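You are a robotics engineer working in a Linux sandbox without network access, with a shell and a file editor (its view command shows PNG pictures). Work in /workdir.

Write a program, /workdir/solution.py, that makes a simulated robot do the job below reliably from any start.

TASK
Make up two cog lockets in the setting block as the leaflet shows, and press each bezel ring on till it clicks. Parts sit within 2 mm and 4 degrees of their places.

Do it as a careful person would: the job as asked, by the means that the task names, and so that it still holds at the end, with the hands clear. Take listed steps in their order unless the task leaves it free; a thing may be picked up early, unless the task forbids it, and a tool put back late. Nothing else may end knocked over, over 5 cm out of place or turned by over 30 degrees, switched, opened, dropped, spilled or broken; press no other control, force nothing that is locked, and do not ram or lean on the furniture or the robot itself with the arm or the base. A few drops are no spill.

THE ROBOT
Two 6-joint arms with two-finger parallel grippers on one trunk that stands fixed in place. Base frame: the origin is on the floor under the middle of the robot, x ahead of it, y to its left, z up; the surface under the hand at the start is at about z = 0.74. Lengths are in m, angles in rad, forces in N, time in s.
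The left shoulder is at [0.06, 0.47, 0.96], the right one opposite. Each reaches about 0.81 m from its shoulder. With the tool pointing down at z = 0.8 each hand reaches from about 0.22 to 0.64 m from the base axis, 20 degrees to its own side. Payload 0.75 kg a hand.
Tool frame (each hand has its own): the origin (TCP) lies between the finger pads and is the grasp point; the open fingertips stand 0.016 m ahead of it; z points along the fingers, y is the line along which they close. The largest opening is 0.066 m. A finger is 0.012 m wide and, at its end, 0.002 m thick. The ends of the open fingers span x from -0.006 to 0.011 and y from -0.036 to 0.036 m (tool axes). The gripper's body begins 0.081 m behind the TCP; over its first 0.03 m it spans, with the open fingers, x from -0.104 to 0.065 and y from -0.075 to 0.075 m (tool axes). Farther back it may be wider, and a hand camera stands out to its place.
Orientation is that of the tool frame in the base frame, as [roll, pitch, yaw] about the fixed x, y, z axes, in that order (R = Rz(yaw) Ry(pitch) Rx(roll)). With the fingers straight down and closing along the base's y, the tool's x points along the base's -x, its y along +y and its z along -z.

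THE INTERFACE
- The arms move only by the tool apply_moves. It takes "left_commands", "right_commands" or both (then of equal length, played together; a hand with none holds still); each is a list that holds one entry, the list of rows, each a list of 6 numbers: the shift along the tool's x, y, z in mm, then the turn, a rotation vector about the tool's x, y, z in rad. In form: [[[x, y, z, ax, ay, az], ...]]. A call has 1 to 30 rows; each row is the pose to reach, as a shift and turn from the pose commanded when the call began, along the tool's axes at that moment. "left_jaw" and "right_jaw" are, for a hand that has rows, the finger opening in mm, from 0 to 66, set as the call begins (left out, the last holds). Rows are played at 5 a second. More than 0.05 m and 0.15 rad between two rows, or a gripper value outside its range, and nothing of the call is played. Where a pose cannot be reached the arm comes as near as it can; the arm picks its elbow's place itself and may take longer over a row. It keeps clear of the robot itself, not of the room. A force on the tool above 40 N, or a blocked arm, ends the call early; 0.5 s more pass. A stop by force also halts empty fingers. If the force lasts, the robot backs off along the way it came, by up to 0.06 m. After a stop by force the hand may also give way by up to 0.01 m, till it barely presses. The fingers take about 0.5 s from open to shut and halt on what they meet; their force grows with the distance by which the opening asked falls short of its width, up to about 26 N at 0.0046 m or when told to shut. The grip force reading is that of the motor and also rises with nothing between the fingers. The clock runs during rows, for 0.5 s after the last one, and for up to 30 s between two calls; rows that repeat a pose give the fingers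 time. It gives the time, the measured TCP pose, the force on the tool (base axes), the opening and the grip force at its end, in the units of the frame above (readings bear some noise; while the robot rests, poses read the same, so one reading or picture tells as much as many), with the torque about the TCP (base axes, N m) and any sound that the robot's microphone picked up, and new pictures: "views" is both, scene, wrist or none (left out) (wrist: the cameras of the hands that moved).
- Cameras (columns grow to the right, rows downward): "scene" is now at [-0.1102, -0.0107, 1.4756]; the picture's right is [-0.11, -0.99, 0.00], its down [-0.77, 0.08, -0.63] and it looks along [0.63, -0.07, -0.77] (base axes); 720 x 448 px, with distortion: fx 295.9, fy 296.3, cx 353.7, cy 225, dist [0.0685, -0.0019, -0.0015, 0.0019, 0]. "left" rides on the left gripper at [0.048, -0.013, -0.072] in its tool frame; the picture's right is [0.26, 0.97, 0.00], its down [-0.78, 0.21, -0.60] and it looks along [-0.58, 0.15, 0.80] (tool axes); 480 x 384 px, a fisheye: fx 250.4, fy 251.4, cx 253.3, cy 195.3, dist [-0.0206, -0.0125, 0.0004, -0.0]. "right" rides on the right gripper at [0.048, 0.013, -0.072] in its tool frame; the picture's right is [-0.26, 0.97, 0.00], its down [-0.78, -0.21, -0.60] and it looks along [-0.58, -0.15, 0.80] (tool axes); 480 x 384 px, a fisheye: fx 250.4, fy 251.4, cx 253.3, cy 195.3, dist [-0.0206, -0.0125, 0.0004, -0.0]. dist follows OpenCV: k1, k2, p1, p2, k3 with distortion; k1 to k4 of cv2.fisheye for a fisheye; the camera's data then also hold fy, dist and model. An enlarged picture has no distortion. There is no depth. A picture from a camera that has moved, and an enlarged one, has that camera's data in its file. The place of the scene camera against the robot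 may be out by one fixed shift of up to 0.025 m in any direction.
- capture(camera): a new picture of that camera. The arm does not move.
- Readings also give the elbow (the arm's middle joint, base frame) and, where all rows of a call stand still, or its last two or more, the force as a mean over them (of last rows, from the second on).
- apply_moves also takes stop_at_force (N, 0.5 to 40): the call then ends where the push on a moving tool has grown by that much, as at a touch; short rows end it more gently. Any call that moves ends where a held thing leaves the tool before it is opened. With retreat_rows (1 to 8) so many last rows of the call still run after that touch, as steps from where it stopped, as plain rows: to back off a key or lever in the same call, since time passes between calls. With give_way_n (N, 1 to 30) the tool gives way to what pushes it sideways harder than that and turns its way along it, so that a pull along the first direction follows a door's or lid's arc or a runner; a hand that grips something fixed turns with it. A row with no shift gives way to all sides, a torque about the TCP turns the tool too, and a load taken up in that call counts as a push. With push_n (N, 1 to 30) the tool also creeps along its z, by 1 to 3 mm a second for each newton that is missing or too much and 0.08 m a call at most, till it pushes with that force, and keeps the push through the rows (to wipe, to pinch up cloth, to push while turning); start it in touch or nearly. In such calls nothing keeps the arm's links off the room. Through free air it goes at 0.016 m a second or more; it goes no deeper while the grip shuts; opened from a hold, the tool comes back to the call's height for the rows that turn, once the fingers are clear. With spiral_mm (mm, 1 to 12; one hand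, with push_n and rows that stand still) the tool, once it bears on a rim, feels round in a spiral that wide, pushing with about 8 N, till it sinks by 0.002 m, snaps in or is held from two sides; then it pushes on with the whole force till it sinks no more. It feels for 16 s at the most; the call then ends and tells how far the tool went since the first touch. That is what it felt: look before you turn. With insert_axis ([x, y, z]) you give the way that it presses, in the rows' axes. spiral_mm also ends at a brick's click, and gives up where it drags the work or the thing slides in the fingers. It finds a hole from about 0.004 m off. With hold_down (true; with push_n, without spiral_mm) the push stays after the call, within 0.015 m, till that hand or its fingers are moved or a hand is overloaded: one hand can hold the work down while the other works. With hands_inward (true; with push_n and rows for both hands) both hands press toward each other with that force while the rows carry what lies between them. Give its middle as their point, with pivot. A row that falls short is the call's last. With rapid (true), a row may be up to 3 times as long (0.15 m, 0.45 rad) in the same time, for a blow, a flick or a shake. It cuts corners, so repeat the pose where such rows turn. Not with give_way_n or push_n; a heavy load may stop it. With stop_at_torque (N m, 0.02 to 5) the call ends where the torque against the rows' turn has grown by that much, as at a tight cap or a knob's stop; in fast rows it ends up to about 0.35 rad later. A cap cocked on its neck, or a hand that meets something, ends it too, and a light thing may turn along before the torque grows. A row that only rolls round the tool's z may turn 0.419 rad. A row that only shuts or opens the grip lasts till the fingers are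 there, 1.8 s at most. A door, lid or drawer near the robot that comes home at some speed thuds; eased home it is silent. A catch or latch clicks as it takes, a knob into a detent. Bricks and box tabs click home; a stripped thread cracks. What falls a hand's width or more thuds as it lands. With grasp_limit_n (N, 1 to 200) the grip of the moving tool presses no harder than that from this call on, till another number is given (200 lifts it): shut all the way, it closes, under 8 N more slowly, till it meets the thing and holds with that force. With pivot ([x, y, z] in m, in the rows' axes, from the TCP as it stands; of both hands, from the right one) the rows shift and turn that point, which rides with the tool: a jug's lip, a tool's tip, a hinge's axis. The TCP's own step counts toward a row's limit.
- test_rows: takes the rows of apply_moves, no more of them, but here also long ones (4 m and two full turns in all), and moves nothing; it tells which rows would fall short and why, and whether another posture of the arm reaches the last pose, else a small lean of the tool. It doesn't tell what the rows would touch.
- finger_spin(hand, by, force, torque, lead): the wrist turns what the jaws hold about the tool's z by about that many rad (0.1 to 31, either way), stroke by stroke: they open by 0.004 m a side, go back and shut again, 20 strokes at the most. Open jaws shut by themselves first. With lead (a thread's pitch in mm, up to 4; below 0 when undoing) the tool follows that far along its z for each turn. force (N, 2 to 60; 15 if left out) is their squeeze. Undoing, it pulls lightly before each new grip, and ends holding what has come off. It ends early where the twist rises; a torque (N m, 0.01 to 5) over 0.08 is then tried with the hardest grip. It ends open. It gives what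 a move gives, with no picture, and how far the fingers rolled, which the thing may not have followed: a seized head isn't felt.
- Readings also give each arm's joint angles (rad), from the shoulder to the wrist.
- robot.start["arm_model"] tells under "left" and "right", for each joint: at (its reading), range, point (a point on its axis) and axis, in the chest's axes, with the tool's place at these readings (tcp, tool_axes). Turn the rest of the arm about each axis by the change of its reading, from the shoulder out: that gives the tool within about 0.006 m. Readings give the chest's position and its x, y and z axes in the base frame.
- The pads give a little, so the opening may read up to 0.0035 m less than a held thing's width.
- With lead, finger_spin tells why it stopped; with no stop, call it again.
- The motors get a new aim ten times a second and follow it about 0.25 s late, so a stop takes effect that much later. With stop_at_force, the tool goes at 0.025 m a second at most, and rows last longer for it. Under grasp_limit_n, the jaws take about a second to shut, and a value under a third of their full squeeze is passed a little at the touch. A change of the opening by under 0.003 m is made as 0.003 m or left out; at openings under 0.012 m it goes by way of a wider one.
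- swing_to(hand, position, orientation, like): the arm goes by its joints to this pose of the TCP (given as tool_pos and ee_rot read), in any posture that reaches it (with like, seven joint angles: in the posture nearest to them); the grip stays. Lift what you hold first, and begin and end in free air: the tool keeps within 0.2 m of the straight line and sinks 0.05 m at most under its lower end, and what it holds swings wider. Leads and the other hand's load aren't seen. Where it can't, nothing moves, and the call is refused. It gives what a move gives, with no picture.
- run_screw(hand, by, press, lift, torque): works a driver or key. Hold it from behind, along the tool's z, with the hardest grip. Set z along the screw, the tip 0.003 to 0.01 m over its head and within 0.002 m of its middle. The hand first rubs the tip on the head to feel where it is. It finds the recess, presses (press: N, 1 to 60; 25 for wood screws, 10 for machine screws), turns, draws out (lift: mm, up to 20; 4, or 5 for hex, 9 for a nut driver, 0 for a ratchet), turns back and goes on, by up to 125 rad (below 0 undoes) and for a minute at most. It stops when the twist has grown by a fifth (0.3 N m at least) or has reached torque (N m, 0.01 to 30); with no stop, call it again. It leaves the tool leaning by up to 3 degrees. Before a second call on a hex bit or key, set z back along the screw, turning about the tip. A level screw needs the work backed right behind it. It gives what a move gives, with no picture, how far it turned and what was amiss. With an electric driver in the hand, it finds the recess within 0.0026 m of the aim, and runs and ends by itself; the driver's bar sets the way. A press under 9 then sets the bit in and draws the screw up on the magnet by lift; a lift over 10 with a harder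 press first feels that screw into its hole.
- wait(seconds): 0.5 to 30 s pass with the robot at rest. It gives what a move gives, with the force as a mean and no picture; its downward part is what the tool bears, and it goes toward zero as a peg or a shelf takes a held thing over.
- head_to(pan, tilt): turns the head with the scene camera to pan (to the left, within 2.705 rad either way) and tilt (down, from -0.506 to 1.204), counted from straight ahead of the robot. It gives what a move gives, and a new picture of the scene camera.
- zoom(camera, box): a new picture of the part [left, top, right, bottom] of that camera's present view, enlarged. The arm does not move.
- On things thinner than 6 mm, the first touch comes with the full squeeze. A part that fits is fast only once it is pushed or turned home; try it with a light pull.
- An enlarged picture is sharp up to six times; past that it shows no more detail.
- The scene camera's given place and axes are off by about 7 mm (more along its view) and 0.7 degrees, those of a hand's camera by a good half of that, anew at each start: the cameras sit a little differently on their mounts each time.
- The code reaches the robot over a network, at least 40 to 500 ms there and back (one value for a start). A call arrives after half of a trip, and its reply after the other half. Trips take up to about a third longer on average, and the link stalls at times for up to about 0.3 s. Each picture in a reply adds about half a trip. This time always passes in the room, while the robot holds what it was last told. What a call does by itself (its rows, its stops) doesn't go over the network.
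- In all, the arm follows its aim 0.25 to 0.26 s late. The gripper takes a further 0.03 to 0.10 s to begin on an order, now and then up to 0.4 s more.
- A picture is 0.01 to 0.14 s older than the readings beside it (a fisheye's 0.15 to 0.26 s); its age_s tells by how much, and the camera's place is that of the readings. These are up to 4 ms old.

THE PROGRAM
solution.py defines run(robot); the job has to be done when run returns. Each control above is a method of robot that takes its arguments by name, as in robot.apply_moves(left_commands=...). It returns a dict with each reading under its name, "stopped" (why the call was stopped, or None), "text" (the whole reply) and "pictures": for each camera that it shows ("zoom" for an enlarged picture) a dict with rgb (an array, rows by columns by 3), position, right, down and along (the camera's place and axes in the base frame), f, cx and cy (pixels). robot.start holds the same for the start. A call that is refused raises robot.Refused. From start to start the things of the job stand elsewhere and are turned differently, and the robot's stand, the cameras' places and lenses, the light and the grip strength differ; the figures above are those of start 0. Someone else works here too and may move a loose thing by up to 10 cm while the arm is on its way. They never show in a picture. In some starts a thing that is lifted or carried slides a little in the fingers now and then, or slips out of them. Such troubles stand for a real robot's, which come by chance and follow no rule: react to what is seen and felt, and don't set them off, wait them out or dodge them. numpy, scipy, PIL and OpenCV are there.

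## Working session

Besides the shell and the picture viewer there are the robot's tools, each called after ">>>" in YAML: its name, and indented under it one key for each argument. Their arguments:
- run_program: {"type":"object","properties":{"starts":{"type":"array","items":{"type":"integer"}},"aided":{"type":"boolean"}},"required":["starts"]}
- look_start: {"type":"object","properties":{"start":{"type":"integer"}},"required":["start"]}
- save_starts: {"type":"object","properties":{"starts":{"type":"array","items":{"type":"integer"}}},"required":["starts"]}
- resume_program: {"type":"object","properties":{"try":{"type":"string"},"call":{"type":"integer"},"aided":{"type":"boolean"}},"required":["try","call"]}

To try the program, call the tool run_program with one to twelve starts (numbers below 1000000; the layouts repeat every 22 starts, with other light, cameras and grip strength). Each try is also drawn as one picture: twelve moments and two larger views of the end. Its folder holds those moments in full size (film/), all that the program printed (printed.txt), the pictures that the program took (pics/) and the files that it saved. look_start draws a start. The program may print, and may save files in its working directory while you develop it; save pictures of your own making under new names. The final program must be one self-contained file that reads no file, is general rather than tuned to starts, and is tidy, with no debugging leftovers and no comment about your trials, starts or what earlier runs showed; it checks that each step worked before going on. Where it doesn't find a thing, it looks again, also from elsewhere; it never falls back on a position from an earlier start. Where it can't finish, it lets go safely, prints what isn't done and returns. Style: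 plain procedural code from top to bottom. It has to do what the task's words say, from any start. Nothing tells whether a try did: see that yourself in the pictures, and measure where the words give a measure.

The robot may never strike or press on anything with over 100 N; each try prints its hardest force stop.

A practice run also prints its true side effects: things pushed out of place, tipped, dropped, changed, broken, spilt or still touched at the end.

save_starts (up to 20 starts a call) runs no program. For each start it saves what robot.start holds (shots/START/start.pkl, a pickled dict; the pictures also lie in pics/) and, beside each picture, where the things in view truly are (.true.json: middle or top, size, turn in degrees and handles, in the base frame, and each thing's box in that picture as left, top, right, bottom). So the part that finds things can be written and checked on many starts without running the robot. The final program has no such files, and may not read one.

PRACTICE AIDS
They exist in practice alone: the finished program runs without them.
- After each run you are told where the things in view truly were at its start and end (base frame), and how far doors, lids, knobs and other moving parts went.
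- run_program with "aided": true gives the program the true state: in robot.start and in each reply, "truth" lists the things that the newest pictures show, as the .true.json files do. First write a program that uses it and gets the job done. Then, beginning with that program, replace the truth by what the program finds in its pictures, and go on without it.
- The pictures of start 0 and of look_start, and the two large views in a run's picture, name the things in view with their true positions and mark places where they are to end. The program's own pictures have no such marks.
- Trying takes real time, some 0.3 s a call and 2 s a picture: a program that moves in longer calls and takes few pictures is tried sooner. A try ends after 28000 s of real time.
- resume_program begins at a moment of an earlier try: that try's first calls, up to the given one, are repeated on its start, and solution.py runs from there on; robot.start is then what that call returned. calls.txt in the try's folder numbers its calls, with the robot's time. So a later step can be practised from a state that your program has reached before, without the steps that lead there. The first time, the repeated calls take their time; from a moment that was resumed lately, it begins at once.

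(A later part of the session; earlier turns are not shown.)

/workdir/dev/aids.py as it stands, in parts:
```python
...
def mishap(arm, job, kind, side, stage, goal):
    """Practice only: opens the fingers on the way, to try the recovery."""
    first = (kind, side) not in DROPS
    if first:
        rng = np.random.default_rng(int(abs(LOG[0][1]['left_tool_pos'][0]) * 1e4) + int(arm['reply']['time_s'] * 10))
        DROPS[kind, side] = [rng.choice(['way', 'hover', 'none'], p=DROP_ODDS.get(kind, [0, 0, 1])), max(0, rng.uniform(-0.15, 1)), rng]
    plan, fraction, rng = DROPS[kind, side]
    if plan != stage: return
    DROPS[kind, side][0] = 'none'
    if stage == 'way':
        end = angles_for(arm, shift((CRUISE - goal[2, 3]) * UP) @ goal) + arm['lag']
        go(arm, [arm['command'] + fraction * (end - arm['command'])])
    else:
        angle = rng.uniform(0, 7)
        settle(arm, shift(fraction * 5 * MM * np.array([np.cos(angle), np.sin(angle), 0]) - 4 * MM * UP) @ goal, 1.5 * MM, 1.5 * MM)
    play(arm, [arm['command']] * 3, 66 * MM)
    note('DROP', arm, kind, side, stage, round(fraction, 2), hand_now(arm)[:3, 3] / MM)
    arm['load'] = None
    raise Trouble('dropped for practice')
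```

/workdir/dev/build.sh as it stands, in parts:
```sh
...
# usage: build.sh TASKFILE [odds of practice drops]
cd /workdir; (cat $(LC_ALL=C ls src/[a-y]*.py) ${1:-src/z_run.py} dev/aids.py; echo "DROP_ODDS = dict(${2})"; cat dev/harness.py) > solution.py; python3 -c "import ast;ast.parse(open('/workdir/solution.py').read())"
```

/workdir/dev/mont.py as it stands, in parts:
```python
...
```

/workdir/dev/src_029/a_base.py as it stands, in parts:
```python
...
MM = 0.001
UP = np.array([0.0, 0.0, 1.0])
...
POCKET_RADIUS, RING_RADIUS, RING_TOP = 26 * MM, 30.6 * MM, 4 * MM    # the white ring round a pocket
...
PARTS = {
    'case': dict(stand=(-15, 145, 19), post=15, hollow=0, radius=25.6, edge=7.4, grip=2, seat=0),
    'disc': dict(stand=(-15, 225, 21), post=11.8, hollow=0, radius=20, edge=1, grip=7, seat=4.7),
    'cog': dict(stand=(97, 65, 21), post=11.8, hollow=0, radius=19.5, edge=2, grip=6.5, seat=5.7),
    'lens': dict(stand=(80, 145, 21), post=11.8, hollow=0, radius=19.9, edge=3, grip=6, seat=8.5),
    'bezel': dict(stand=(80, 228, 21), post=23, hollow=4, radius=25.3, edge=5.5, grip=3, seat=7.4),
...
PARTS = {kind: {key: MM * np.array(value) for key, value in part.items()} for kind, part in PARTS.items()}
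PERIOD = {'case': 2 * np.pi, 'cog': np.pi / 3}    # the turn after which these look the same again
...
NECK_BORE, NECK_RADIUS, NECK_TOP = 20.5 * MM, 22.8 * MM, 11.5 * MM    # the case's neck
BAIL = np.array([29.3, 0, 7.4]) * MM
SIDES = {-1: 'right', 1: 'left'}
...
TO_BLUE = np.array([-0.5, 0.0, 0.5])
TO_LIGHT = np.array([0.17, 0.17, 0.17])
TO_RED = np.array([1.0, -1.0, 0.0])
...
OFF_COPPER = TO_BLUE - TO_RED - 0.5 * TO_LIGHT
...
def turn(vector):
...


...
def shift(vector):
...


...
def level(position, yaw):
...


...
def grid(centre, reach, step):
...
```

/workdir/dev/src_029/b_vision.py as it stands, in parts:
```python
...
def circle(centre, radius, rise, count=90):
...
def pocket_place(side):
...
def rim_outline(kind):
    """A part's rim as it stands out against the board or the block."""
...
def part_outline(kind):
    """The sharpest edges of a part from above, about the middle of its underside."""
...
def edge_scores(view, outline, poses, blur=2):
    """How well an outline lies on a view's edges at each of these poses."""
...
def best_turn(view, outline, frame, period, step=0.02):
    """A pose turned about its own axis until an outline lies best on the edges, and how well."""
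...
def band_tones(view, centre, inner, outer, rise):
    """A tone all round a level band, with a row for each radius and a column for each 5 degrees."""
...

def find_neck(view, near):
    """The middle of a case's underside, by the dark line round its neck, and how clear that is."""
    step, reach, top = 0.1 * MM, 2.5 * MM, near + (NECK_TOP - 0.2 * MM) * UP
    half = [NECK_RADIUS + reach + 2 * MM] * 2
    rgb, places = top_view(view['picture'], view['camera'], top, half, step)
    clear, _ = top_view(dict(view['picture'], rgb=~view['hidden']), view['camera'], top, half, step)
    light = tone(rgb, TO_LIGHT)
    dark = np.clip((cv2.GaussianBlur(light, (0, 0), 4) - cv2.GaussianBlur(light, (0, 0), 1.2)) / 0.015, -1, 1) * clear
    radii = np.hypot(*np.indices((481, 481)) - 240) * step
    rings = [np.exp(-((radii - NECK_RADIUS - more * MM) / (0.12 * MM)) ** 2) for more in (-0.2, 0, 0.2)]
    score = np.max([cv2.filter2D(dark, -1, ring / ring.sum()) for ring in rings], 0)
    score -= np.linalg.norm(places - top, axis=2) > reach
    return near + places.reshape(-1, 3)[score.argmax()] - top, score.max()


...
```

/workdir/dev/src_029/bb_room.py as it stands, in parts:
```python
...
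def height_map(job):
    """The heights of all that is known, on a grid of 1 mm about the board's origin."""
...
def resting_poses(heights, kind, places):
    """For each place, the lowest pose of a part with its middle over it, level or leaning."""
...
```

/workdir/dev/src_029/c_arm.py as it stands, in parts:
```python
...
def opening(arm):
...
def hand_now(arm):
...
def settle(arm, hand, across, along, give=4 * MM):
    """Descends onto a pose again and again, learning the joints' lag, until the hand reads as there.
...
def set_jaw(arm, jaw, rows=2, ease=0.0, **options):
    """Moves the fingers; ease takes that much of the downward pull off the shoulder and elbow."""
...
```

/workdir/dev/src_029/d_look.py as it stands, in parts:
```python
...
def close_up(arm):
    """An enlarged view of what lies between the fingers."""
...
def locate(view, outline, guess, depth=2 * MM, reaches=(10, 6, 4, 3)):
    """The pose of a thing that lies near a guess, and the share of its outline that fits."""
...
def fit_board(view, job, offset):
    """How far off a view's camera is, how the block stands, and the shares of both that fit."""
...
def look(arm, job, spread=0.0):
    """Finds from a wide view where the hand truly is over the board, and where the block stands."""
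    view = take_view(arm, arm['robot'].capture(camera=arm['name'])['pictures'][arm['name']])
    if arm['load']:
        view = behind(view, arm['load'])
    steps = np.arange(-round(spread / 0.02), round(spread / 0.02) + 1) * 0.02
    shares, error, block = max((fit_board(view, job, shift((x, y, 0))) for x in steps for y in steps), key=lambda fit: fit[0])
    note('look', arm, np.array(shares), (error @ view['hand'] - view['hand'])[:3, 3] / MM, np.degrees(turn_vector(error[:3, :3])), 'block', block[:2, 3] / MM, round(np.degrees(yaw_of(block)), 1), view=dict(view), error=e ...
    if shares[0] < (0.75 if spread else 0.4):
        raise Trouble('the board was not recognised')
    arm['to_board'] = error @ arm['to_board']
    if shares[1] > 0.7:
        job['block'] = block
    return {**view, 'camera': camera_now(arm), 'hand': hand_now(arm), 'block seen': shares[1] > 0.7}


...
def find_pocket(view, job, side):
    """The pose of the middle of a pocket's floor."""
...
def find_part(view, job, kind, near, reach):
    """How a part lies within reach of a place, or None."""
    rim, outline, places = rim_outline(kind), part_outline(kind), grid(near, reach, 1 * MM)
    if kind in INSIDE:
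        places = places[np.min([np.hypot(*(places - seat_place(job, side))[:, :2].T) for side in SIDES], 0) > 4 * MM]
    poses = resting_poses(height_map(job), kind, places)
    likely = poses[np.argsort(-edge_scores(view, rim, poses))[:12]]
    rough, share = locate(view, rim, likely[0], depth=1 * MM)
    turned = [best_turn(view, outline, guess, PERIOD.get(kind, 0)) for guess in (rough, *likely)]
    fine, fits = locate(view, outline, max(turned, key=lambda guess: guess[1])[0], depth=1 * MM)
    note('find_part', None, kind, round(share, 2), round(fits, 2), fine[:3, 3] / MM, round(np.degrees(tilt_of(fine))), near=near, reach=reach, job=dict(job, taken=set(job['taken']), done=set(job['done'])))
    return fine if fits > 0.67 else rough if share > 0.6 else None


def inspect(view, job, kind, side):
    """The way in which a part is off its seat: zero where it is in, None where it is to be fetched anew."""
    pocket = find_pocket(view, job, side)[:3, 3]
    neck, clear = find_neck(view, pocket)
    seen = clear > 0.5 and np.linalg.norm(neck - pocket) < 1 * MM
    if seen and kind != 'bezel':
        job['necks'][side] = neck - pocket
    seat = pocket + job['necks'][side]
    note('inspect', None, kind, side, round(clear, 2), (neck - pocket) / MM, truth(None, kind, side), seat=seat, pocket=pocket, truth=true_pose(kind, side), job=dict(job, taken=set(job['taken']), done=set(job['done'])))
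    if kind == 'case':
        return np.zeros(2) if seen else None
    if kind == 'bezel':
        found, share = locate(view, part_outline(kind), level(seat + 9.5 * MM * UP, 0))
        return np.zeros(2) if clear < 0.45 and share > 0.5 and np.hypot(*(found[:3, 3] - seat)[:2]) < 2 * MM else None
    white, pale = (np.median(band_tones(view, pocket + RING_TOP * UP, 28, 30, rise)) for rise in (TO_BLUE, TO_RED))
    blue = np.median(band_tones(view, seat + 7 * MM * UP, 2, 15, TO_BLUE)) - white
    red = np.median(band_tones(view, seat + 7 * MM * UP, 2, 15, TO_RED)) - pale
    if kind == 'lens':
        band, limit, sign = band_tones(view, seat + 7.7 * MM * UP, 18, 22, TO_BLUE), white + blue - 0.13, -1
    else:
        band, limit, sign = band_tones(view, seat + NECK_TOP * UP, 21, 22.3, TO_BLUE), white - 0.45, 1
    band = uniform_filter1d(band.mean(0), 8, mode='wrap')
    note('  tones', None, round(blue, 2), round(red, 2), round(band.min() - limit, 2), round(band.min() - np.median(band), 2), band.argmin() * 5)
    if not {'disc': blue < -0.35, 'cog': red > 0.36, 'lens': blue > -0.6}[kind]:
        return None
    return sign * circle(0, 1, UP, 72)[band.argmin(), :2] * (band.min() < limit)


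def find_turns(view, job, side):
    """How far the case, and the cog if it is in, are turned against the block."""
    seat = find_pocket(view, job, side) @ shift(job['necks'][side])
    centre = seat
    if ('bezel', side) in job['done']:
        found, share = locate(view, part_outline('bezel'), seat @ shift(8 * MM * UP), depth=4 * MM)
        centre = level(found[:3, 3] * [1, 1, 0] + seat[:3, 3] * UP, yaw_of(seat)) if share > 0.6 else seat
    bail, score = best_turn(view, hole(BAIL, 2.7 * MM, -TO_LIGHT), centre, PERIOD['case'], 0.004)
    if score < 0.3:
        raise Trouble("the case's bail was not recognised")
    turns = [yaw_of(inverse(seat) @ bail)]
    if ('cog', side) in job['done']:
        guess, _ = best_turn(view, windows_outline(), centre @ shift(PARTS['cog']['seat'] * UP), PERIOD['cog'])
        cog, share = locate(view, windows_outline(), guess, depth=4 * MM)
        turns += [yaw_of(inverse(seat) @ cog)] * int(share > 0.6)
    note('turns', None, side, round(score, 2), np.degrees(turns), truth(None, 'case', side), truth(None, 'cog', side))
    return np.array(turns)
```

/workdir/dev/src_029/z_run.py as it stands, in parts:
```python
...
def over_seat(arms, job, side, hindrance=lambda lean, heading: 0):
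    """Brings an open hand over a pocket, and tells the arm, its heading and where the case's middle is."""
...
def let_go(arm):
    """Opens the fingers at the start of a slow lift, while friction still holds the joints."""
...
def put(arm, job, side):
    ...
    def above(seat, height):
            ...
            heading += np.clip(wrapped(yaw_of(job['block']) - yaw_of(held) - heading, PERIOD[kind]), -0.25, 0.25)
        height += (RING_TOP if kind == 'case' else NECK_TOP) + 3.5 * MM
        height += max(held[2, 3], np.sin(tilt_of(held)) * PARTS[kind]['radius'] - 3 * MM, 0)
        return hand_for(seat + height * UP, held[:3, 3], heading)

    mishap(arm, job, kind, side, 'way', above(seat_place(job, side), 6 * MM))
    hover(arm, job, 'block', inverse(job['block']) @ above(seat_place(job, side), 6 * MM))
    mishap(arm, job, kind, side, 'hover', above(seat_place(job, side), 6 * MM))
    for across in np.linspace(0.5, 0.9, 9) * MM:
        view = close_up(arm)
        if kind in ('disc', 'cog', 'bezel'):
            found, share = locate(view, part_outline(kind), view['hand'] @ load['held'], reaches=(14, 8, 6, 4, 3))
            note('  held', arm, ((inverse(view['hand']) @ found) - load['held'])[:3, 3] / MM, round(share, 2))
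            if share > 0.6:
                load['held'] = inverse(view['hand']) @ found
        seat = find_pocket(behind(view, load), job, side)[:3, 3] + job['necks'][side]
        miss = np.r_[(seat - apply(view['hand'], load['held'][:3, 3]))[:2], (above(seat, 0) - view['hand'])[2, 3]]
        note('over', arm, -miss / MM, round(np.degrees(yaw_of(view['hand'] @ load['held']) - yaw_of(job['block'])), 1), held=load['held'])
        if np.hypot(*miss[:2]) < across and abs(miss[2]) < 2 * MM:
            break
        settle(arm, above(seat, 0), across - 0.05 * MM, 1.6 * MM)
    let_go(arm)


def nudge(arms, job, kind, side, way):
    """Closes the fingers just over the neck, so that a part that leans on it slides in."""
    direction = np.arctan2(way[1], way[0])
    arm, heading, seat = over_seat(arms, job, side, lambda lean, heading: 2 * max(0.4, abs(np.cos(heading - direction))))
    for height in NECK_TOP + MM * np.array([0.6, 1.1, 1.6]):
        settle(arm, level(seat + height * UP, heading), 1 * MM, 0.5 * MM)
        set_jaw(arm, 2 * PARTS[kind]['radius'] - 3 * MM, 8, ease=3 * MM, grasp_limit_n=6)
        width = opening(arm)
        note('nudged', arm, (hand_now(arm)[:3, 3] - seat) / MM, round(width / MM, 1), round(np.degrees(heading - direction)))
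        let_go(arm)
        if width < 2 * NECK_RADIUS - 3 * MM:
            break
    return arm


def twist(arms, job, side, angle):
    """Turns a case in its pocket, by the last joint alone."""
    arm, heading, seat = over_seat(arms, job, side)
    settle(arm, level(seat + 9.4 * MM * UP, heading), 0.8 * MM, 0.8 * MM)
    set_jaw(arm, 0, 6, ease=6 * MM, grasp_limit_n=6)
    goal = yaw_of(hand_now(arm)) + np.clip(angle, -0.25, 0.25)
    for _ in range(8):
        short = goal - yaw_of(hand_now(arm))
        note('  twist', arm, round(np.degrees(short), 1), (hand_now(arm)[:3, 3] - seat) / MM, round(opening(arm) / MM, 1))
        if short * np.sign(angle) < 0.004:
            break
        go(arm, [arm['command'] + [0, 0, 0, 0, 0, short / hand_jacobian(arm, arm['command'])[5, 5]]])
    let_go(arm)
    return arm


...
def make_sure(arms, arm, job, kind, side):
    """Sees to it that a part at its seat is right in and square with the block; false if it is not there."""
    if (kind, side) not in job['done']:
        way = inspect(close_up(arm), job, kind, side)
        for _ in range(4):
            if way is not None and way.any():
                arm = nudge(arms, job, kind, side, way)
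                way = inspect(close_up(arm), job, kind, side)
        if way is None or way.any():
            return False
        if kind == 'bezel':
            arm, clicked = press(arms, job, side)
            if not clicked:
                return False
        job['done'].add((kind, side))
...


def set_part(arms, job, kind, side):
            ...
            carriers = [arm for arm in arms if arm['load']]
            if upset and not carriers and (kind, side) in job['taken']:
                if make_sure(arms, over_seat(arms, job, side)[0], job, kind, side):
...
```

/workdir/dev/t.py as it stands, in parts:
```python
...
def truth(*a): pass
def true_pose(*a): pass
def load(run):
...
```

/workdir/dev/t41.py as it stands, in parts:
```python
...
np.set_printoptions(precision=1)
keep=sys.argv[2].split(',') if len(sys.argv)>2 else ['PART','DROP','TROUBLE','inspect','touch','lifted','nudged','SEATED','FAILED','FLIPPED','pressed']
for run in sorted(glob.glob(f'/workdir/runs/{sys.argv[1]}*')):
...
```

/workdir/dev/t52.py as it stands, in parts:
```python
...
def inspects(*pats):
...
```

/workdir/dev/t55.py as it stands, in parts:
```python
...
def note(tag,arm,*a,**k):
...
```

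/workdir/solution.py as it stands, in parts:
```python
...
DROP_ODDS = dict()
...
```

View /tmp/m.png

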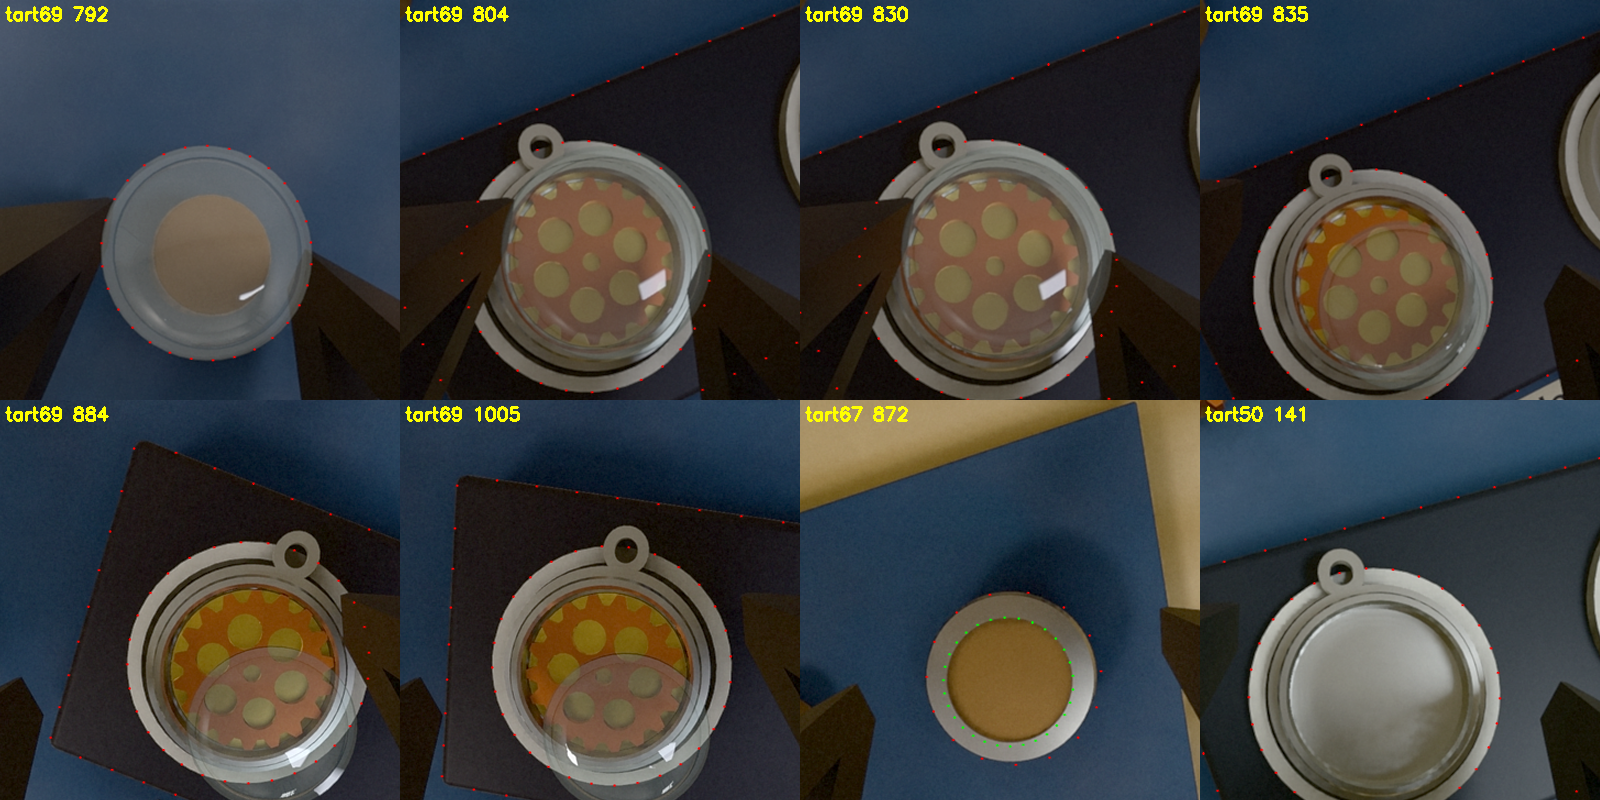

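```bash
cd /workdir && cat > dev/t58.py <<'E'
exec(open('/workdir/dev/t.py').read())
L=load(sys.argv[1]); word=sys.argv[2]; lo,hi=int(sys.argv[3]),int(sys.argv[4]); side=1 if len(sys.argv)<6 else int(sys.argv[5])
for i in range(lo,hi):
    e=L[i]
    if e[0]=='call':
        r=e[3]; T=[t for t in r.get('truth') or [] if word in t['name']]
        n='left' if any(k.startswith('left') for k in e[2]) or e[2].get('camera')=='left' else 'right'
        t=max(T,key=lambda t:t['centre'][1]*side) if T else None
        print(i,e[1],n[0],np.array(r.get(n+'_tool_pos',[0]))*1000,'w %.1f'%(r.get(n+'_grip_width',0)*1000),e[2].get(n+'_jaw',''),t and (t['centre'],t['tilt']))
    elif e[1].strip() in('over','held','lifted','settle','nudged','inspect'): print(i,'   ',e[1],*e[3][:1])
E
python3 dev/t58.py 029_start69 lens 788 838 | grep -v "^[0-9]* apply_moves.*None" ; python3 dev/t58.py 029_start69 lens 826 838
```

```text
788 apply_moves l [552.2  49.4 771.5] w 51.2  ([0.562, 0.045, 0.765], 0)
789        settle [-1.05  0.23 -0.69]
790 apply_moves l [552.1  50.3 770.3] w 39.3 0.0 ([0.562, 0.046, 0.765], 0)
791 zoom l [0] w 0.0  ([0.562, 0.046, 0.765], 0)
794     lifted [1.57 0.06 7.88]
795 apply_moves l [560.   43.7 822.3] w 39.3  ([0.57, 0.04, 0.817], 2)
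796 apply_moves l [468.7 -41.8 827.1] w 39.3  ([0.478, -0.047, 0.821], 1)
797 capture l [0] w 0.0  ([0.478, -0.047, 0.821], 1)
799 apply_moves l [472.2 -50.2 808.2] w 39.3  ([0.481, -0.055, 0.802], 0)
800        settle [-0.66 -0.29 -1.43]
801 capture l [0] w 0.0  ([0.481, -0.055, 0.801], 0)
803 zoom l [0] w 0.0  ([0.481, -0.055, 0.801], 0)
806     over [-1.18  0.45  4.69]
807 apply_moves l [472.7 -52.  804.5] w 39.3  ([0.482, -0.057, 0.798], 0)
808        settle [-0.68 -1.37  1.01]
809 apply_moves l [473.8 -50.4 802.5] w 39.3  ([0.483, -0.055, 0.796], 0)
810        settle [ 0.35  0.47 -1.06]
811 apply_moves l [474.3 -51.1 804.1] w 39.3  ([0.483, -0.056, 0.798], 1)
812        settle [ 0.96 -0.26  0.62]
813 apply_moves l [473.5 -50.2 801.9] w 39.3  ([0.483, -0.055, 0.795], 0)
814        settle [ 0.02  0.6  -1.62]
815 apply_moves l [473.7 -51.7 805.3] w 39.3  ([0.483, -0.056, 0.799], 0)
816        settle [ 0.37 -0.94  1.79]
817 apply_moves l [473.8 -50.3 804.8] w 39.3  ([0.483, -0.055, 0.798], 0)
818        settle [0.41 0.49 1.31]
819 apply_moves l [473.4 -50.2 803.1] w 39.3  ([0.483, -0.055, 0.797], 0)
820        settle [-0.05  0.61 -0.44]
821 apply_moves l [474.3 -50.1 802.4] w 39.3  ([0.483, -0.055, 0.796], 0)
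822        settle [ 0.86  0.81 -1.14]
823 apply_moves l [472.9 -51.5 804.4] w 39.3  ([0.482, -0.056, 0.798], 0)
824        settle [-0.5  -0.8   0.87]
825 apply_moves l [473.3 -50.4 801.8] w 39.3  ([0.483, -0.055, 0.795], 0)
826        settle [-0.19  0.38 -1.73]
827 apply_moves l [473.7 -50.5 803.3] w 39.3  ([0.483, -0.055, 0.797], 0)
828        settle [ 0.27  0.29 -0.22]
829 zoom l [0] w 0.0  ([0.483, -0.055, 0.797], 0)
832     over [0.31 0.05 0.2 ]
833 apply_moves l [475.8 -53.8 812.9] w 66.0 66.0 ([0.476, -0.058, 0.786], 9)
834 zoom l [0] w 0.0  ([0.476, -0.058, 0.786], 9)
837     inspect lens
826        settle [-0.19  0.38 -1.73]
827 apply_moves l [473.7 -50.5 803.3] w 39.3  ([0.483, -0.055, 0.797], 0)
828        settle [ 0.27  0.29 -0.22]
829 zoom l [0] w 0.0  ([0.483, -0.055, 0.797], 0)
832     over [0.31 0.05 0.2 ]
833 apply_moves l [475.8 -53.8 812.9] w 66.0 66.0 ([0.476, -0.058, 0.786], 9)
834 zoom l [0] w 0.0  ([0.476, -0.058, 0.786], 9)
837     inspect lens
```

```bash
cd /workdir && cat > dev/t59.py <<'E'
__name__='x'; exec(open('/workdir/dev/t52.py').read())
yes=[];no=[]
for o in inspects('026','027','028','029'):
    if o['kind']!='case': continue
    p=o['pocket']; p=p[:3,3] if p.shape==(4,4) else p
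    neck,clear=find_neck(o['view'],p); t=o['tr']
    (yes if abs(t[1][2])<1 and t[3]<2 and np.hypot(*t[1][:2])<2 else no).append((round(float(clear),2),round(np.linalg.norm(neck-p)/MM,1),t[1],t[3]))
print('in: clear',sorted(y[0] for y in yes)[:8],'off',sorted(float(y[1]) for y in yes)[-8:]); print('not in',[(n[0],float(n[1]),n[3]) for n in no])
E
python3 dev/t59.py; cat runs/029*/notes.txt | grep " look " | sed 's/\[ */[/g' | awk '{print substr($4,2)}' | sort -n | head -14 | tr '\n' ' '; echo; cat runs/029*/notes.txt | grep -c " look "; cat runs/029*/notes.txt | grep "tones" | awk '{print $3,$4,$5}' | sort -k3 -n | awk 'NR>24 && NR<36' | tr '\n' ';'; echo; grep -h -c twist runs/029*/notes.txt | tr '\n' ' '; grep -h "pressed" runs/029*/notes.txt | awk '{print $4,$7}' | tr '\n' ' '; grep -h BLOCKED runs/029*/notes.txt | wc -l; python3 dev/t42.py 029 2>&1 | tail -20
```

```text
in: clear [0.47, 0.51, 0.55, 0.57, 0.58, 0.61, 0.61, 0.62] off [0.6, 0.6, 0.7, 0.8, 0.8, 0.8, 0.9, 1.0]
not in [(0.99, 1.9, 15), (1.0, 2.2, 15), (0.99, 2.0, 15), (1.0, 2.0, 0), (1.0, 2.1, 0), (0.99, 1.6, 0), (0.41, 2.5, 0), (0.82, 2.2, 15), (0.84, 2.1, 0), (0.88, 1.7, 19), (0.89, 1.7, 32), (0.86, 1.7, 32), (0.91, 1.8, 32), (0.86, 1.7, 31), (0.84, 1.7, 31), (0.57, 2.1, 0), (0.32, 2.1, 5)]
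0.35 0.65 0.65 0.69 0.72 0.73 0.73 0.73 0.76 0.76 0.76 0.77 0.79 0.79 
836
-0.29 0.33 -0.16;-0.33 0.31 -0.16;-0.28 0.32 -0.15;-0.29 0.32 -0.14;-0.32 0.32 -0.13;-0.33 0.35 -0.13;-0.29 0.33 -0.12;-0.67 0.18 0.09;-0.71 0.2 0.1;-0.72 0.18 0.1;-0.68 0.17 0.11;
0 0 3 0 0 0 0 0 0 0 0 0 snap 22.78] snap 19.08] snap 25.19] snap 19.05] snap 20.78] snap 20.26] snap 18.28] snap 19.59] snap 17.65] snap 14.83] snap 19.09] snap 24.53] snap 24.51] snap 19.47] snap 22.98] snap 24.73] snap 19.66] snap 18.66] snap 22.45] snap 18.74] snap 18.64] snap 20.25] snap 19.83] 0
029_start51 676 lens 1 carry 8 call 2 t 653.8 since 1.9 dz [-2.2 -4.9]  5 [486. -57. 824.] 0
029_start67 340 disc 1 carry 4 call 2 t 333.5 since 4.7 dz [5.5 8.2]  20 [512. -46. 812.] 4
029_start69 352 disc 1 carry 4 call 2 t 370.2 since 4.5 dz [ -9.  -11.4]  19 [477. -53. 815.] 2
```

```bash
cd /workdir && cat > dev/t60.py <<'E'
__name__='x'; exec(open('/workdir/dev/t52.py').read())
seen=set(); ok=[]
for o in inspects('026','027','028','029'):
    t=o['tr']; v=o['view']
    p=o['pocket']; p=p[:3,3] if p.shape==(4,4) else p
    if o['kind']=='case':
        l=np.median(band_tones(v,p+3*MM*UP,2,15,TO_LIGHT))-np.median(band_tones(v,p+RING_TOP*UP,28,30,TO_LIGHT))
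        ok.append((round(float(l),2),abs(t[1][2])<1 and t[3]<2 and np.hypot(*t[1][:2])<2)); continue
    if o['kind']!='lens' or t[1][2]<7: continue
    seat=o['seat'] if o['seat'] is not None and np.linalg.norm(o['seat']-p)<0.0012 else p
    d=np.hypot(*t[1][:2]); key=(o['tag'][:6],o['side'],tuple(np.round(np.array(t[1])/3)))
    if key in seen: continue
    seen.add(key)
    white=np.median(band_tones(v,p+RING_TOP*UP,28,30,TO_BLUE))
    places=grid(seat,28*MM,MM); places=places[np.hypot(*(places-seat)[:,:2].T)>1.5*MM]
    job=dict(board=np.eye(4),block=shift(p-pocket_place(o['side'])),taken=set(),done={(k,o['side']) for k in('case','disc','cog')})
    poses=resting_poses(height_map(job),'lens',places)
    res=[]
    for h in (0.5,3):
        sc=edge_scores(v,circle(h*MM*UP,19.9*MM,-TO_BLUE,90),poses,1.5); res.append('%.2f %s'%(sc.max(),((poses[sc.argmax(),:3,3]-seat)/MM).round()))
    b=band_tones(v,seat+7.7*MM*UP,16,20,TO_BLUE).mean(0)-white; ring=circle(0,1,UP,72)[:,:2]
    m=-(ring*(b-b.mean())[:,None]).mean(0)*2
    if d>1.5 or t[3]>2 or len(seen)%3==0: print(o['tag'],t[1],t[3],'|',*res,'| dipole %.2f %.0f true %.0f'%(np.hypot(*m),np.degrees(np.arctan2(-m[1],-m[0])),np.degrees(np.arctan2(t[1][1],t[1][0]))))
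print('light: in',sorted(l for l,k in ok if k)[:5],'out',sorted(l for l,k in ok if not k))
E
python3 dev/t60.py
```

```text
026_45:1292 [-0.0, 1.6, 7.5] 0 | 0.14 [ 6.  8. 12.] 0.15 [ 6.  7. 12.] | dipole 0.06 -67 true 90
026_46:1095 [-1.0, 0.0, 10.5] 5 | 0.13 [-2. -3. 11.] 0.28 [-2. -1. 11.] | dipole 0.16 -166 true 180
028_48:1434 [0.0, 0.0, 8.5] 0 | 0.14 [-15. -10.  12.] 0.13 [-24. -14.   8.] | dipole 0.05 180 true 0
029_50:711 [0.0, 0.0, 8.5] 0 | 0.12 [ 1. 20. 12.] 0.13 [ 1. 20. 12.] | dipole 0.08 -149 true 0
029_52:765 [0.0, -0.0, 8.5] 0 | 0.17 [-24.  11.   8.] 0.18 [-23.  15.   8.] | dipole 0.06 173 true -0
029_53:627 [1.0, 0.0, 8.5] 0 | 0.13 [-24. -13.   6.] 0.12 [-24. -13.   6.] | dipole 0.10 -135 true 0
029_55:655 [1.0, 0.0, 8.5] 0 | 0.14 [-25.  11.   8.] 0.16 [-24.   3.  10.] | dipole 0.02 117 true 0
029_66:644 [0.0, 0.0, 8.5] 0 | 0.12 [ 1. 20. 11.] 0.15 [-22. -13.   6.] | dipole 0.13 -180 true 0
029_67:765 [1.0, -2.0, 10.5] 5 | 0.30 [ 1. -2. 11.] 0.31 [ 2. -2. 11.] | dipole 0.12 -69 true -63
029_67:801 [-1.0, 0.0, 8.5] 0 | 0.12 [-17. -19.   8.] 0.11 [14. 17. 10.] | dipole 0.08 141 true 180
029_69:743 [0.0, 0.0, 8.5] 0 | 0.13 [-15.  11.  11.] 0.14 [-18.  19.   8.] | dipole 0.03 -132 true 0
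029_69:837 [-6.0, -3.0, 11.5] 9 | 0.28 [-6. -3. 12.] 0.36 [-6. -2. 11.] | dipole 0.27 -160 true -153
029_69:886 [-10.2, -11.3, 11.5] 0 | 0.28 [-10.  -9.  12.] 0.26 [-10.  -9.  12.] | dipole 0.35 -154 true -132
029_69:1007 [-13.3, -7.4, 11.5] 0 | 0.23 [-12.  -7.  12.] 0.27 [-13.  -7.  12.] | dipole 0.32 -158 true -151
029_69:1624 [-14.4, -6.5, 11.5] 0 | 0.23 [-12.  -6.  11.] 0.21 [-13.  -6.  11.] | dipole 0.34 -143 true -156
029_69:2276 [-13.2, -10.4, 11.5] 0 | 0.24 [-13.  -9.  12.] 0.23 [-15.  -8.  11.] | dipole 0.32 -161 true -142
029_69:2548 [-12.1, -14.4, 11.5] 0 | 0.26 [-11. -12.  11.] 0.23 [-12. -12.  11.] | dipole 0.31 -150 true -130
029_71:563 [0.0, 0.0, 8.5] 0 | 0.12 [-15.  -9.  11.] 0.14 [-16.  22.   8.] | dipole 0.11 -177 true 0
light: in [-0.49, -0.49, -0.44, -0.44, -0.43] out [-0.91, -0.86, -0.84, -0.84, -0.82, -0.82, -0.81, -0.81, -0.8, -0.8, -0.8, -0.8, -0.78, -0.78, -0.73, -0.39, -0.11]
```

```bash
cd /workdir && cat dev/t42.py; python3 dev/t42.py 02 2>&1 | grep -v "^026\|^027\|^028" | cut -c1-130; grep -h " held" runs/029*/notes.txt | sed 's/[][]/ /g' | awk '{d=sqrt($4*$4+$5*$5+$6*$6); if (d>1.5 || $7<0.6) print}' | head -20; python3 dev/t58.py 029_start67 lens 725 766 -1 | grep -v settle | cut -c1-110 | tail -22
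```

```text
exec(open('/workdir/dev/t.py').read())
np.set_printoptions(precision=1)
W={'case': 'locket case', 'disc': 'brass disc', 'cog': 'copper cog', 'lens': 'domed lens', 'bezel': 'bezel ring'}
for run in sorted(sum((glob.glob(f'/workdir/runs/{a}*') for a in sys.argv[1:]),[])):
    L=pickle.load(open(run+'/log.pkl','rb')); n=None; tot=0; cnt=0
    for i,e in enumerate(L):
        if e[0]=='note':
            if e[1]=='PART': kind,side=e[3][:2]
            if e[1]=='lifted': n=e[2]; hist=[]; cnt+=1
            if e[1] in('DROP','TROUBLE'): n=None
        if e[0]=='call' and n and e[1]=='apply_moves' and n+'_commands' in e[2]:
            r=e[3]
            if e[2].get(n+'_jaw')==66: n=None; continue
            p=np.array(r[n+'_tool_pos']); B=sorted([t for t in r.get('truth') or [] if W[kind] in t['name']],key=lambda t:np.linalg.norm(t['centre']-p))[:1]
            if not B: continue
            dz=(B[0]['centre'][2]-p[2])*1000
            hist.append((r['time_s'],dz,p,len(e[2][n+'_commands'][0])))
            if r['stopped'] or len(hist)>1 and abs(dz-hist[-2][1])>2.2:
                print(run[-11:],i,kind,side,'carry',cnt,'call',len(hist),'t %.1f'%r['time_s'],'since %.1f'%(r['time_s']-hist[0][0]),'dz',np.array([h[1] for h in hist[-4:]]),(r['stopped'] or '')[:17],hist[-1][3],np.array(B[0]['centre'])*1000,B[0]['tilt'])
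/023_start3 488 bezel -1 carry 9 call 2 t 419.8 since 3.6 dz [-13.4 -10.2]  14 [ 481. -156.  818.] 2
/023_start3 588 bezel 1 carry 10 call 2 t 514.5 since 4.4 dz [-10.9 -71.5] stopped in row 12 15 [525.  27. 752.] 0
024_start23 136 case 1 carry 2 call 23 t 137.3 since 60.9 dz [ -9.2 -10.1  -9.2 -13.3]  11 [486. -55. 783.] 2
024_start23 504 lens -1 carry 7 call 3 t 411.3 since 4.5 dz [ -9.8 -11.3 -14.5]  11 [ 476. -142.  795.] 2
024_start23 526 lens -1 carry 7 call 11 t 431.9 since 25.1 dz [-14.8 -14.9 -14.6 -24.9] stopped in row 5  10 [ 482. -145.  783.] 0
024_start27 104 case 1 carry 2 call 1 t 103.6 since 0.0 dz [-54.4] stopped in row 3  3 [470.  42. 765.] 0
024_start27 170 disc -1 carry 3 call 10 t 162.6 since 24.5 dz [ -9.8  -9.4  -9.9 -12.3]  10 [ 482. -147.  788.] 1
024_start30 166 case 1 carry 2 call 28 t 183.1 since 72.4 dz [-6.1 -6.4 -6.  -9.6]  10 [487.  -4. 783.] 1
024_start30 571 lens 1 carry 8 call 2 t 534.5 since 1.6 dz [-5.3 -8.2]  5 [479.  -1. 816.] 3
024_start31 754 bezel 1 carry 10 call 2 t 751.0 since 2.9 dz [-5.8 -3.5]  10 [471. -48. 805.] 1
024_start32 227 disc -1 carry 3 call 7 t 214.7 since 16.3 dz [ -6.9  -7.   -7.1 -13.3]  10 [ 481. -144.  787.] 0
029_start51 676 lens 1 carry 8 call 2 t 653.8 since 1.9 dz [-2.2 -4.9]  5 [486. -57. 824.] 0
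029_start67 340 disc 1 carry 4 call 2 t 333.5 since 4.7 dz [5.5 8.2]  20 [512. -46. 812.] 4
029_start69 352 disc 1 carry 4 call 2 t 370.2 since 4.5 dz [ -9.  -11.4]  19 [477. -53. 815.] 2
766   held r   0.02 -0.04  0.52  0.47
776   held r  -0.01  0.05  0.4   0.44
862   held l  -0.91 -0.28 -4.92  0.89
874   held l   0.4   0.59 -0.06  0.56
753   held r  -0.87 -0.33 -2.54  0.39
761   held r   0.3  -0.72 -0.22  0.37
799   held r  -2.25  0.47 -1.31  0.33
896   held r  -1.18 -0.03 -1.57  0.62
1002   held l  -0.07 -0.2   0.37  0.48
683   held r  -1.31  0.1  -3.26  0.41
699   held r  -1.29  0.04 -3.67  0.52
876   held r  0.03 0.01 0.87  0.5
908   held r   0.03 -0.03 -0.02  0.55
780   held r  -0.15  0.72 -1.07  0.49
902   held l  -0.65 -0.63 -3.    0.41
693   held r  0.02 0.09 0.89  0.44
701   held r  -0.04  0.1   0.71  0.55
352   held l  -1.17  1.71  0.36  0.32
374   held l  -0.78  1.61  0.26  0.31
390   held l  1.09 0.5  0.12  0.33
726     lifted [1.59 0.   7.84]
727 apply_moves l [571.2  60.3 804.2] w 39.4  ([0.482, -0.145, 0.783], 0)
728 apply_moves l [494.5 -36.7 813.9] w 39.4  ([0.482, -0.145, 0.783], 0)
729 capture l [0] w 0.0  ([0.482, -0.145, 0.783], 0)
731 apply_moves l [486.7 -27.6 792.6] w 39.4  ([0.482, -0.145, 0.783], 0)
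733 apply_moves l [486.4 -32.  800.1] w 39.4  ([0.482, -0.145, 0.783], 0)
735 apply_moves l [486.6 -31.2 798.5] w 39.4  ([0.482, -0.145, 0.783], 0)
737 capture l [0] w 0.0  ([0.482, -0.145, 0.783], 0)
739 zoom l [0] w 0.0  ([0.482, -0.145, 0.783], 0)
742     over [-0.68 -0.95  8.84]
743 apply_moves l [486.6 -29.8 789.5] w 39.4  ([0.482, -0.145, 0.783], 0)
745 zoom l [0] w 0.0  ([0.482, -0.145, 0.783], 0)
748     over [-1.14  0.31 -0.05]
749 apply_moves l [487.2 -31.5 791.4] w 39.4  ([0.482, -0.145, 0.783], 0)
751 apply_moves l [486.8 -31.  788.6] w 39.4  ([0.482, -0.145, 0.783], 0)
753 apply_moves l [486.7 -29.4 787.1] w 39.4  ([0.482, -0.145, 0.783], 0)
755 apply_moves l [487.5 -30.  789.4] w 39.4  ([0.482, -0.145, 0.783], 0)
757 zoom l [0] w 0.0  ([0.482, -0.145, 0.783], 0)
760     over [-0.26  0.06 -0.33]
761 apply_moves l [489.2 -32.8 799.9] w 66.0 66.0 ([0.482, -0.145, 0.783], 0)
762 zoom l [0] w 0.0  ([0.482, -0.145, 0.783], 0)
765     inspect lens
```

```bash
cd /workdir && python3 - <<'E'
p='src/b_vision.py'; s=open(p).read()
s=s.replace('def find_neck(view, near):','def find_neck(view, near, reach=2.5 * MM):')
s=s.replace("step, reach, top = 0.1 * MM, 2.5 * MM, near + (NECK_TOP - 0.2 * MM) * UP","step, top = 0.1 * MM, near + (NECK_TOP - 0.2 * MM) * UP")
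open(p,'w').write(s)

p='src/d_look.py'; s=open(p).read()
old=s[s.index("    steps = np.arange(-round(spread / 0.02)"):s.index("    note('look'")]
s=s.replace(old,"""    for reach in (spread, spread + 0.04):
        fits = [fit_board(view, job, shift(offset)) for offset in grid(np.zeros(3), reach, 0.02)]
        shares, error, block = max(fits, key=lambda fit: fit[0])
        if shares[0] > 0.7:
            break
""")
s=s.replace("if shares[0] < (0.75 if spread else 0.4):","if shares[0] < (0.75 if spread else 0.5):")
old=s[s.index("    likely = poses[np.argsort"):s.index("    note('find_part'")]
s=s.replace(old,"""    likely = poses[np.argsort(-edge_scores(view, rim, poses))[:12]]
    rough, share = locate(view, rim, likely[0], depth=1 * MM)
    nearest = poses[np.linalg.norm(poses[:, :3, 3] - near, axis=1).argmin()]
    guesses = [best_turn(view, outline, guess, PERIOD.get(kind, 0))[0] for guess in (nearest, rough, *likely[::3])]
    fine, fits = max((locate(view, outline, guess, depth=1 * MM) for guess in guesses), key=lambda fit: round(fit[1], 1))
""")
old=s[s.index("def inspect("):s.index("def find_turns(")]
s=s.replace(old,'''def find_offset(view, job, kind, seat):
    """How far off its seat a part lies that has caught on the neck, and how clear its rim is there."""
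    rim, places = rim_outline(kind), grid(seat, 21 * MM, 1 * MM)
    rim[:, 6:] = {'disc': TO_BLUE, 'cog': OFF_COPPER, 'lens': -TO_BLUE}[kind]
    poses = resting_poses(height_map(job), kind, places[np.linalg.norm(places - seat, axis=1) > 1.5 * MM])
    scores = edge_scores(view, rim, poses, 1.5)
    return (poses[scores.argmax(), :3, 3] - seat)[:2], scores.max()


def inspect(view, job, kind, side):
    """How far a part lies off its seat, in x and y: zero where it is in, None where it is not there."""
    pocket = find_pocket(view, job, side)[:3, 3]
    neck, clear = find_neck(view, pocket)
    play_room = np.linalg.norm(neck - pocket)
    if clear > 0.5 and play_room < 1 * MM and kind != 'bezel':
        job['necks'][side] = neck - pocket
    seat = pocket + job['necks'][side]
    note('inspect', None, kind, side, round(clear, 2), (neck - pocket) / MM, truth(None, kind, side), seat=seat, pocket=pocket, truth=true_pose(kind, side), job=dict(job, taken=set(job['taken']), done=set(job['done'])))

    def against_ring(height, inner, outer, rise):
        white = np.median(band_tones(view, pocket + RING_TOP * UP, 28, 30, rise))
        return band_tones(view, seat + height * UP, inner, outer, rise) - white

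    blue, red, light = (np.median(against_ring(7 * MM, 2, 15, rise)) for rise in (TO_BLUE, TO_RED, TO_LIGHT))
    note('  tones', None, round(blue, 2), round(red, 2), round(light, 2))
    if not {'case': light > -0.62, 'disc': blue < -0.35, 'cog': red > 0.36, 'lens': blue > -0.6, 'bezel': clear < 0.45}[kind]:
        return None
    if kind == 'case':
        if clear > 0.4 and play_room < 1.4 * MM:
            return np.zeros(2)
        neck, clear = find_neck(view, pocket + 2 * MM * UP, 8 * MM)
        note('  offset', None, (neck - pocket) / MM, round(clear, 2))
        return (neck - pocket)[:2] if clear > 0.25 else None
    if kind == 'bezel':
        found, share = locate(view, part_outline(kind), level(seat + 9.5 * MM * UP, 0))
        return np.zeros(2) if share > 0.5 and np.hypot(*(found[:3, 3] - seat)[:2]) < 2 * MM else None
    offset, score = find_offset(view, job, kind, seat)
    if kind == 'lens':
        band, limit = against_ring(7.7 * MM, 18, 22, TO_BLUE), blue - 0.13
    else:
        band, limit = against_ring(NECK_TOP, 21, 22.3, TO_BLUE), -0.45
    margin = uniform_filter1d(band.mean(0), 8, mode='wrap').min() - limit
    note('  offset', None, offset / MM, round(score, 2), round(margin, 2))
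    return offset * (margin < 0 or kind == 'lens' and score > 0.22)


''')
open(p,'w').write(s)

p='src/z_run.py'; s=open(p).read()
old=s[s.index("def nudge("):s.index("def twist(")]
s=s.replace(old,'''def nudge(arms, job, kind, side, offset):
    """Closes the fingers over the middle of a seat, so that a part that has caught on its edge slides in."""
    direction = np.arctan2(offset[1], offset[0])
    arm, heading, seat = over_seat(arms, job, side, lambda lean, heading: 2 * max(0.2, abs(np.cos(heading - direction))))
    closing, offset = turn(heading * UP)[:, 1], np.r_[offset, 0]
    middle = seat + offset - closing * np.clip(offset @ closing, -9 * MM, 9 * MM)
    first = NECK_GRIP if kind == 'case' else NECK_TOP + PARTS[kind]['edge'] / 2 + 0.4 * MM
    for height in first + MM * np.array([0, 0.6, 1.2]):
        settle(arm, level(middle + height * UP, heading), 1 * MM, 0.5 * MM)
        set_jaw(arm, 37 * MM, 8, ease=6 * MM, grasp_limit_n=6)
        caught_neck = opening(arm) > 2 * NECK_RADIUS - 3 * MM
        note('nudged', arm, (hand_now(arm)[:3, 3] - seat) / MM, round(opening(arm) / MM, 1), round(np.degrees(heading - direction)))
        let_go(arm)
        if kind == 'case' or not caught_neck:
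            break
    return arm


''')
s=s.replace("level(seat + 9.4 * MM * UP, heading)","level(seat + NECK_GRIP * UP, heading)")
s=s.replace("for across in np.linspace(0.5, 0.9, 9) * MM:","for across in np.linspace(0.42, 0.9, 9) * MM:")
s=s.replace("""1.6 * MM)
    let_go(arm)
""","""1.6 * MM)
    mishap(arm, job, kind, side, 'miss', above(seat, 0))
    let_go(arm)
""")
old=s[s.index("        way = inspect(close_up(arm), job, kind, side)\n        for _"):s.index("        if kind == 'bezel':\n            arm, clicked")]
s=s.replace(old,'''        offset = inspect(close_up(arm), job, kind, side)
        for _ in range(5):
            if offset is not None and offset.any():
                arm = nudge(arms, job, kind, side, offset)
                offset = inspect(close_up(arm), job, kind, side)
        if offset is None or offset.any():
            return False
''')
s=s.replace("if upset and not carriers and (kind, side) in job['taken']:","if not carriers and (kind, side) in job['taken']:")
open(p,'w').write(s)
p='src/a_base.py'; s=open(p).read()
s=s.replace("BAIL = np.array","NECK_GRIP = 9.4 * MM    # the height at which the fingers take a case that is in its pocket\nBAIL = np.array")
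open(p,'w').write(s)

p='dev/aids.py'; s=open(p).read()
s=s.replace("rng.choice(['way', 'hover', 'none'], p=DROP_ODDS.get(kind, [0, 0, 1]))","rng.choice(['way', 'hover', 'miss', 'none'], p=DROP_ODDS.get(kind, [0, 0, 0, 1]))")
s=s.replace("    if stage == 'way':\n","""    if stage == 'miss':
        angle, far = rng.uniform(0, 7), (1 + fraction * (5 if kind == 'case' else 11)) * MM
        settle(arm, shift(far * np.array([np.cos(angle), np.sin(angle), 0])) @ goal, 1 * MM, 1.5 * MM)
        return note('MISS', arm, kind, side, far / MM * np.array([np.cos(angle), np.sin(angle)]))
    if stage == 'way':
""")
open(p,'w').write(s)
p='dev/t41.py'; s=open(p).read()
s=s.replace("'PART','DROP',","'PART','DROP','MISS','offset',")
open(p,'w').write(s)
E
python3 -c "
exec(open('/workdir/dev/t.py').read())
print(grid(np.zeros(3),0.0,0.02), len(grid(np.zeros(3),0.04,0.02)), len(grid(np.zeros(3),0.06,0.02)))"
python3 dev/t55.py 026 028 029_start67 029_start5 | cut -c1-900; sh dev/build.sh src/z_run.py "case=[0,0,1,0],disc=[0,0,1,0],cog=[0,0,1,0],lens=[0,0,1,0],bezel=[0,0,1,0]"
```

```text
[[0. 0. 0.]] 13 27
case there: 0.78/0.87 0.80/0.88 0.90/0.93 0.92/0.97 0.95/1.00 0.77/0.88 0.55/0.87 [026_45:215 tilt 15 err 0.7 26] 0.95/1.00 [026_45:274 tilt 0 err 0.8 10] 0.83/0.91 0.93/0.98 [026_46:201 tilt 32 err 3.3 30] 0.85/0.96 [026_46:256 tilt 32 err 3.4 29] 0.78/0.98 [026_46:313 tilt 32 err 2.8 30] 0.88/0.93 [026_46:364 tilt 31 err 2.5 29] 0.80/0.91 [026_46:417 tilt 31 err 2.9 29] 0.93/0.93 0.95/1.00 0.95/1.00 0.95/1.00 0.95/1.00 0.95/1.00 0.93/0.99 0.95/1.00 0.95/1.00 0.95/1.00 0.92/0.99 0.95/1.00 0.95/1.00 0.95/1.00 0.95/1.00 0.95/1.00 0.95/1.00 0.95/1.00 0.95/1.00
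   not there:
disc there: 0.98/0.92 1.00/1.00 1.00/1.00 1.00/1.00 1.00/1.00 1.00/1.00 1.00/1.00 1.00/1.00 1.00/1.00 1.00/1.00 0.98/0.89 1.00/1.00 1.00/1.00 1.00/1.00 1.00/1.00 1.00/1.00 1.00/1.00 1.00/1.00 1.00/1.00 1.00/1.00 1.00/1.00 1.00/1.00 1.00/1.00 1.00/1.00 1.00/1.00 1.00/1.00 1.00/1.00 1.00/1.00 1.00/1.00 1.00/1.00 1.00/1.00 1.00/1.00
   not there:
cog there: 0.42/1.00 0.20/1.00 0.27/0.97 0.47/0.98 0.23/1.00 0.37/0.90 0.28/0.90 0.33/1.00 0.32/1.00 0.17/0.93 0.27/0.78 0.23/0.96 0.17/0.95 0.28/0.95 0.30/0.80 0.28/1.00 0.37/1.00 0.28/1.00 0.30/1.00 0.28/1.00 0.23/1.00 0.25/0.99 0.28/0.99 0.23/1.00 0.28/1.00 0.20/1.00 0.22/1.00 0.32/1.00 0.20/1.00 0.28/1.00
   not there: 0.15/0.10 0.30/0.07 0.37/0.15 0.17/0.15 0.20/0.09 0.13/0.13 0.20/0.10 0.25/0.83 [028_48:732 FALSE] 0.07/0.05 0.22/0.18 0.15/0.06 0.22/0.16 0.18/0.13 0.05/0.03
lens there: 0.92/0.87 0.78/0.35 1.00/0.73 [026_46:1202 tilt 46 err 3.4 43] 0.98/0.80 [026_46:1289 tilt 40 err 3.4 37] 0.90/0.90 1.00/0.99 0.98/0.98 0.87/0.88 1.00/1.00 1.00/1.00 0.97/0.98 0.77/0.78 0.82/0.86 0.88/0.89 0.90/0.90 0.85/0.86 0.95/0.98 0.97/0.93 0.92/0.91 1.00/1.00
   not there:
bezel there: 0.37/0.49 [026_44:1442 tilt 6 err None False] 0.33/0.42 [026_44:1507 tilt 6 err None False] 0.40/0.41 [026_44:1580 tilt 6 err None False] 0.93/0.12 0.90/0.14 1.00/0.00 1.00/0.15 1.00/0.16 0.82/1.00 0.93/0.49 0.87/0.18 [026_45:1713 tilt 29 err 2.5 26] 0.77/0.82 [026_45:1770 tilt 29 err 0.6 15] 0.82/0.21 0.32/0.55 [026_46:1736 tilt 9 err None False] 0.42/0.75 0.45/0.78 0.35/0.37 [026_46:1988 tilt 8 err None False] 0.88/0.21 0.87/0.26 0.65/0.72 0.75/0.81 0.82/1.00 0.72/0.39 0.88/0.22 0.87/0.30 0.92/0.00 0.82/1.00 0.85/1.00 0.83/1.00 0.78/1.00 0.82/1.00 0.87/1.00 0.82/1.00 0.80/1.00 0.80/1.00 0.82/1.00 0.78/1.00 0.88/1.00 0.83/1.00 0.43/0.38 [029_67:875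 tilt 0 err None False] 0.80/1.00
   not there: 0.42/0.62 0.20/0.11 0.25/0.29 0.17/0.00 0.43/0.56 0.13/0.18 0.17/0.00 0.47/0.49 0.18/0.01 0.27/0.27 0.13/0.04 0.20/0.18 0.42/0.47 0.23/0.18
```

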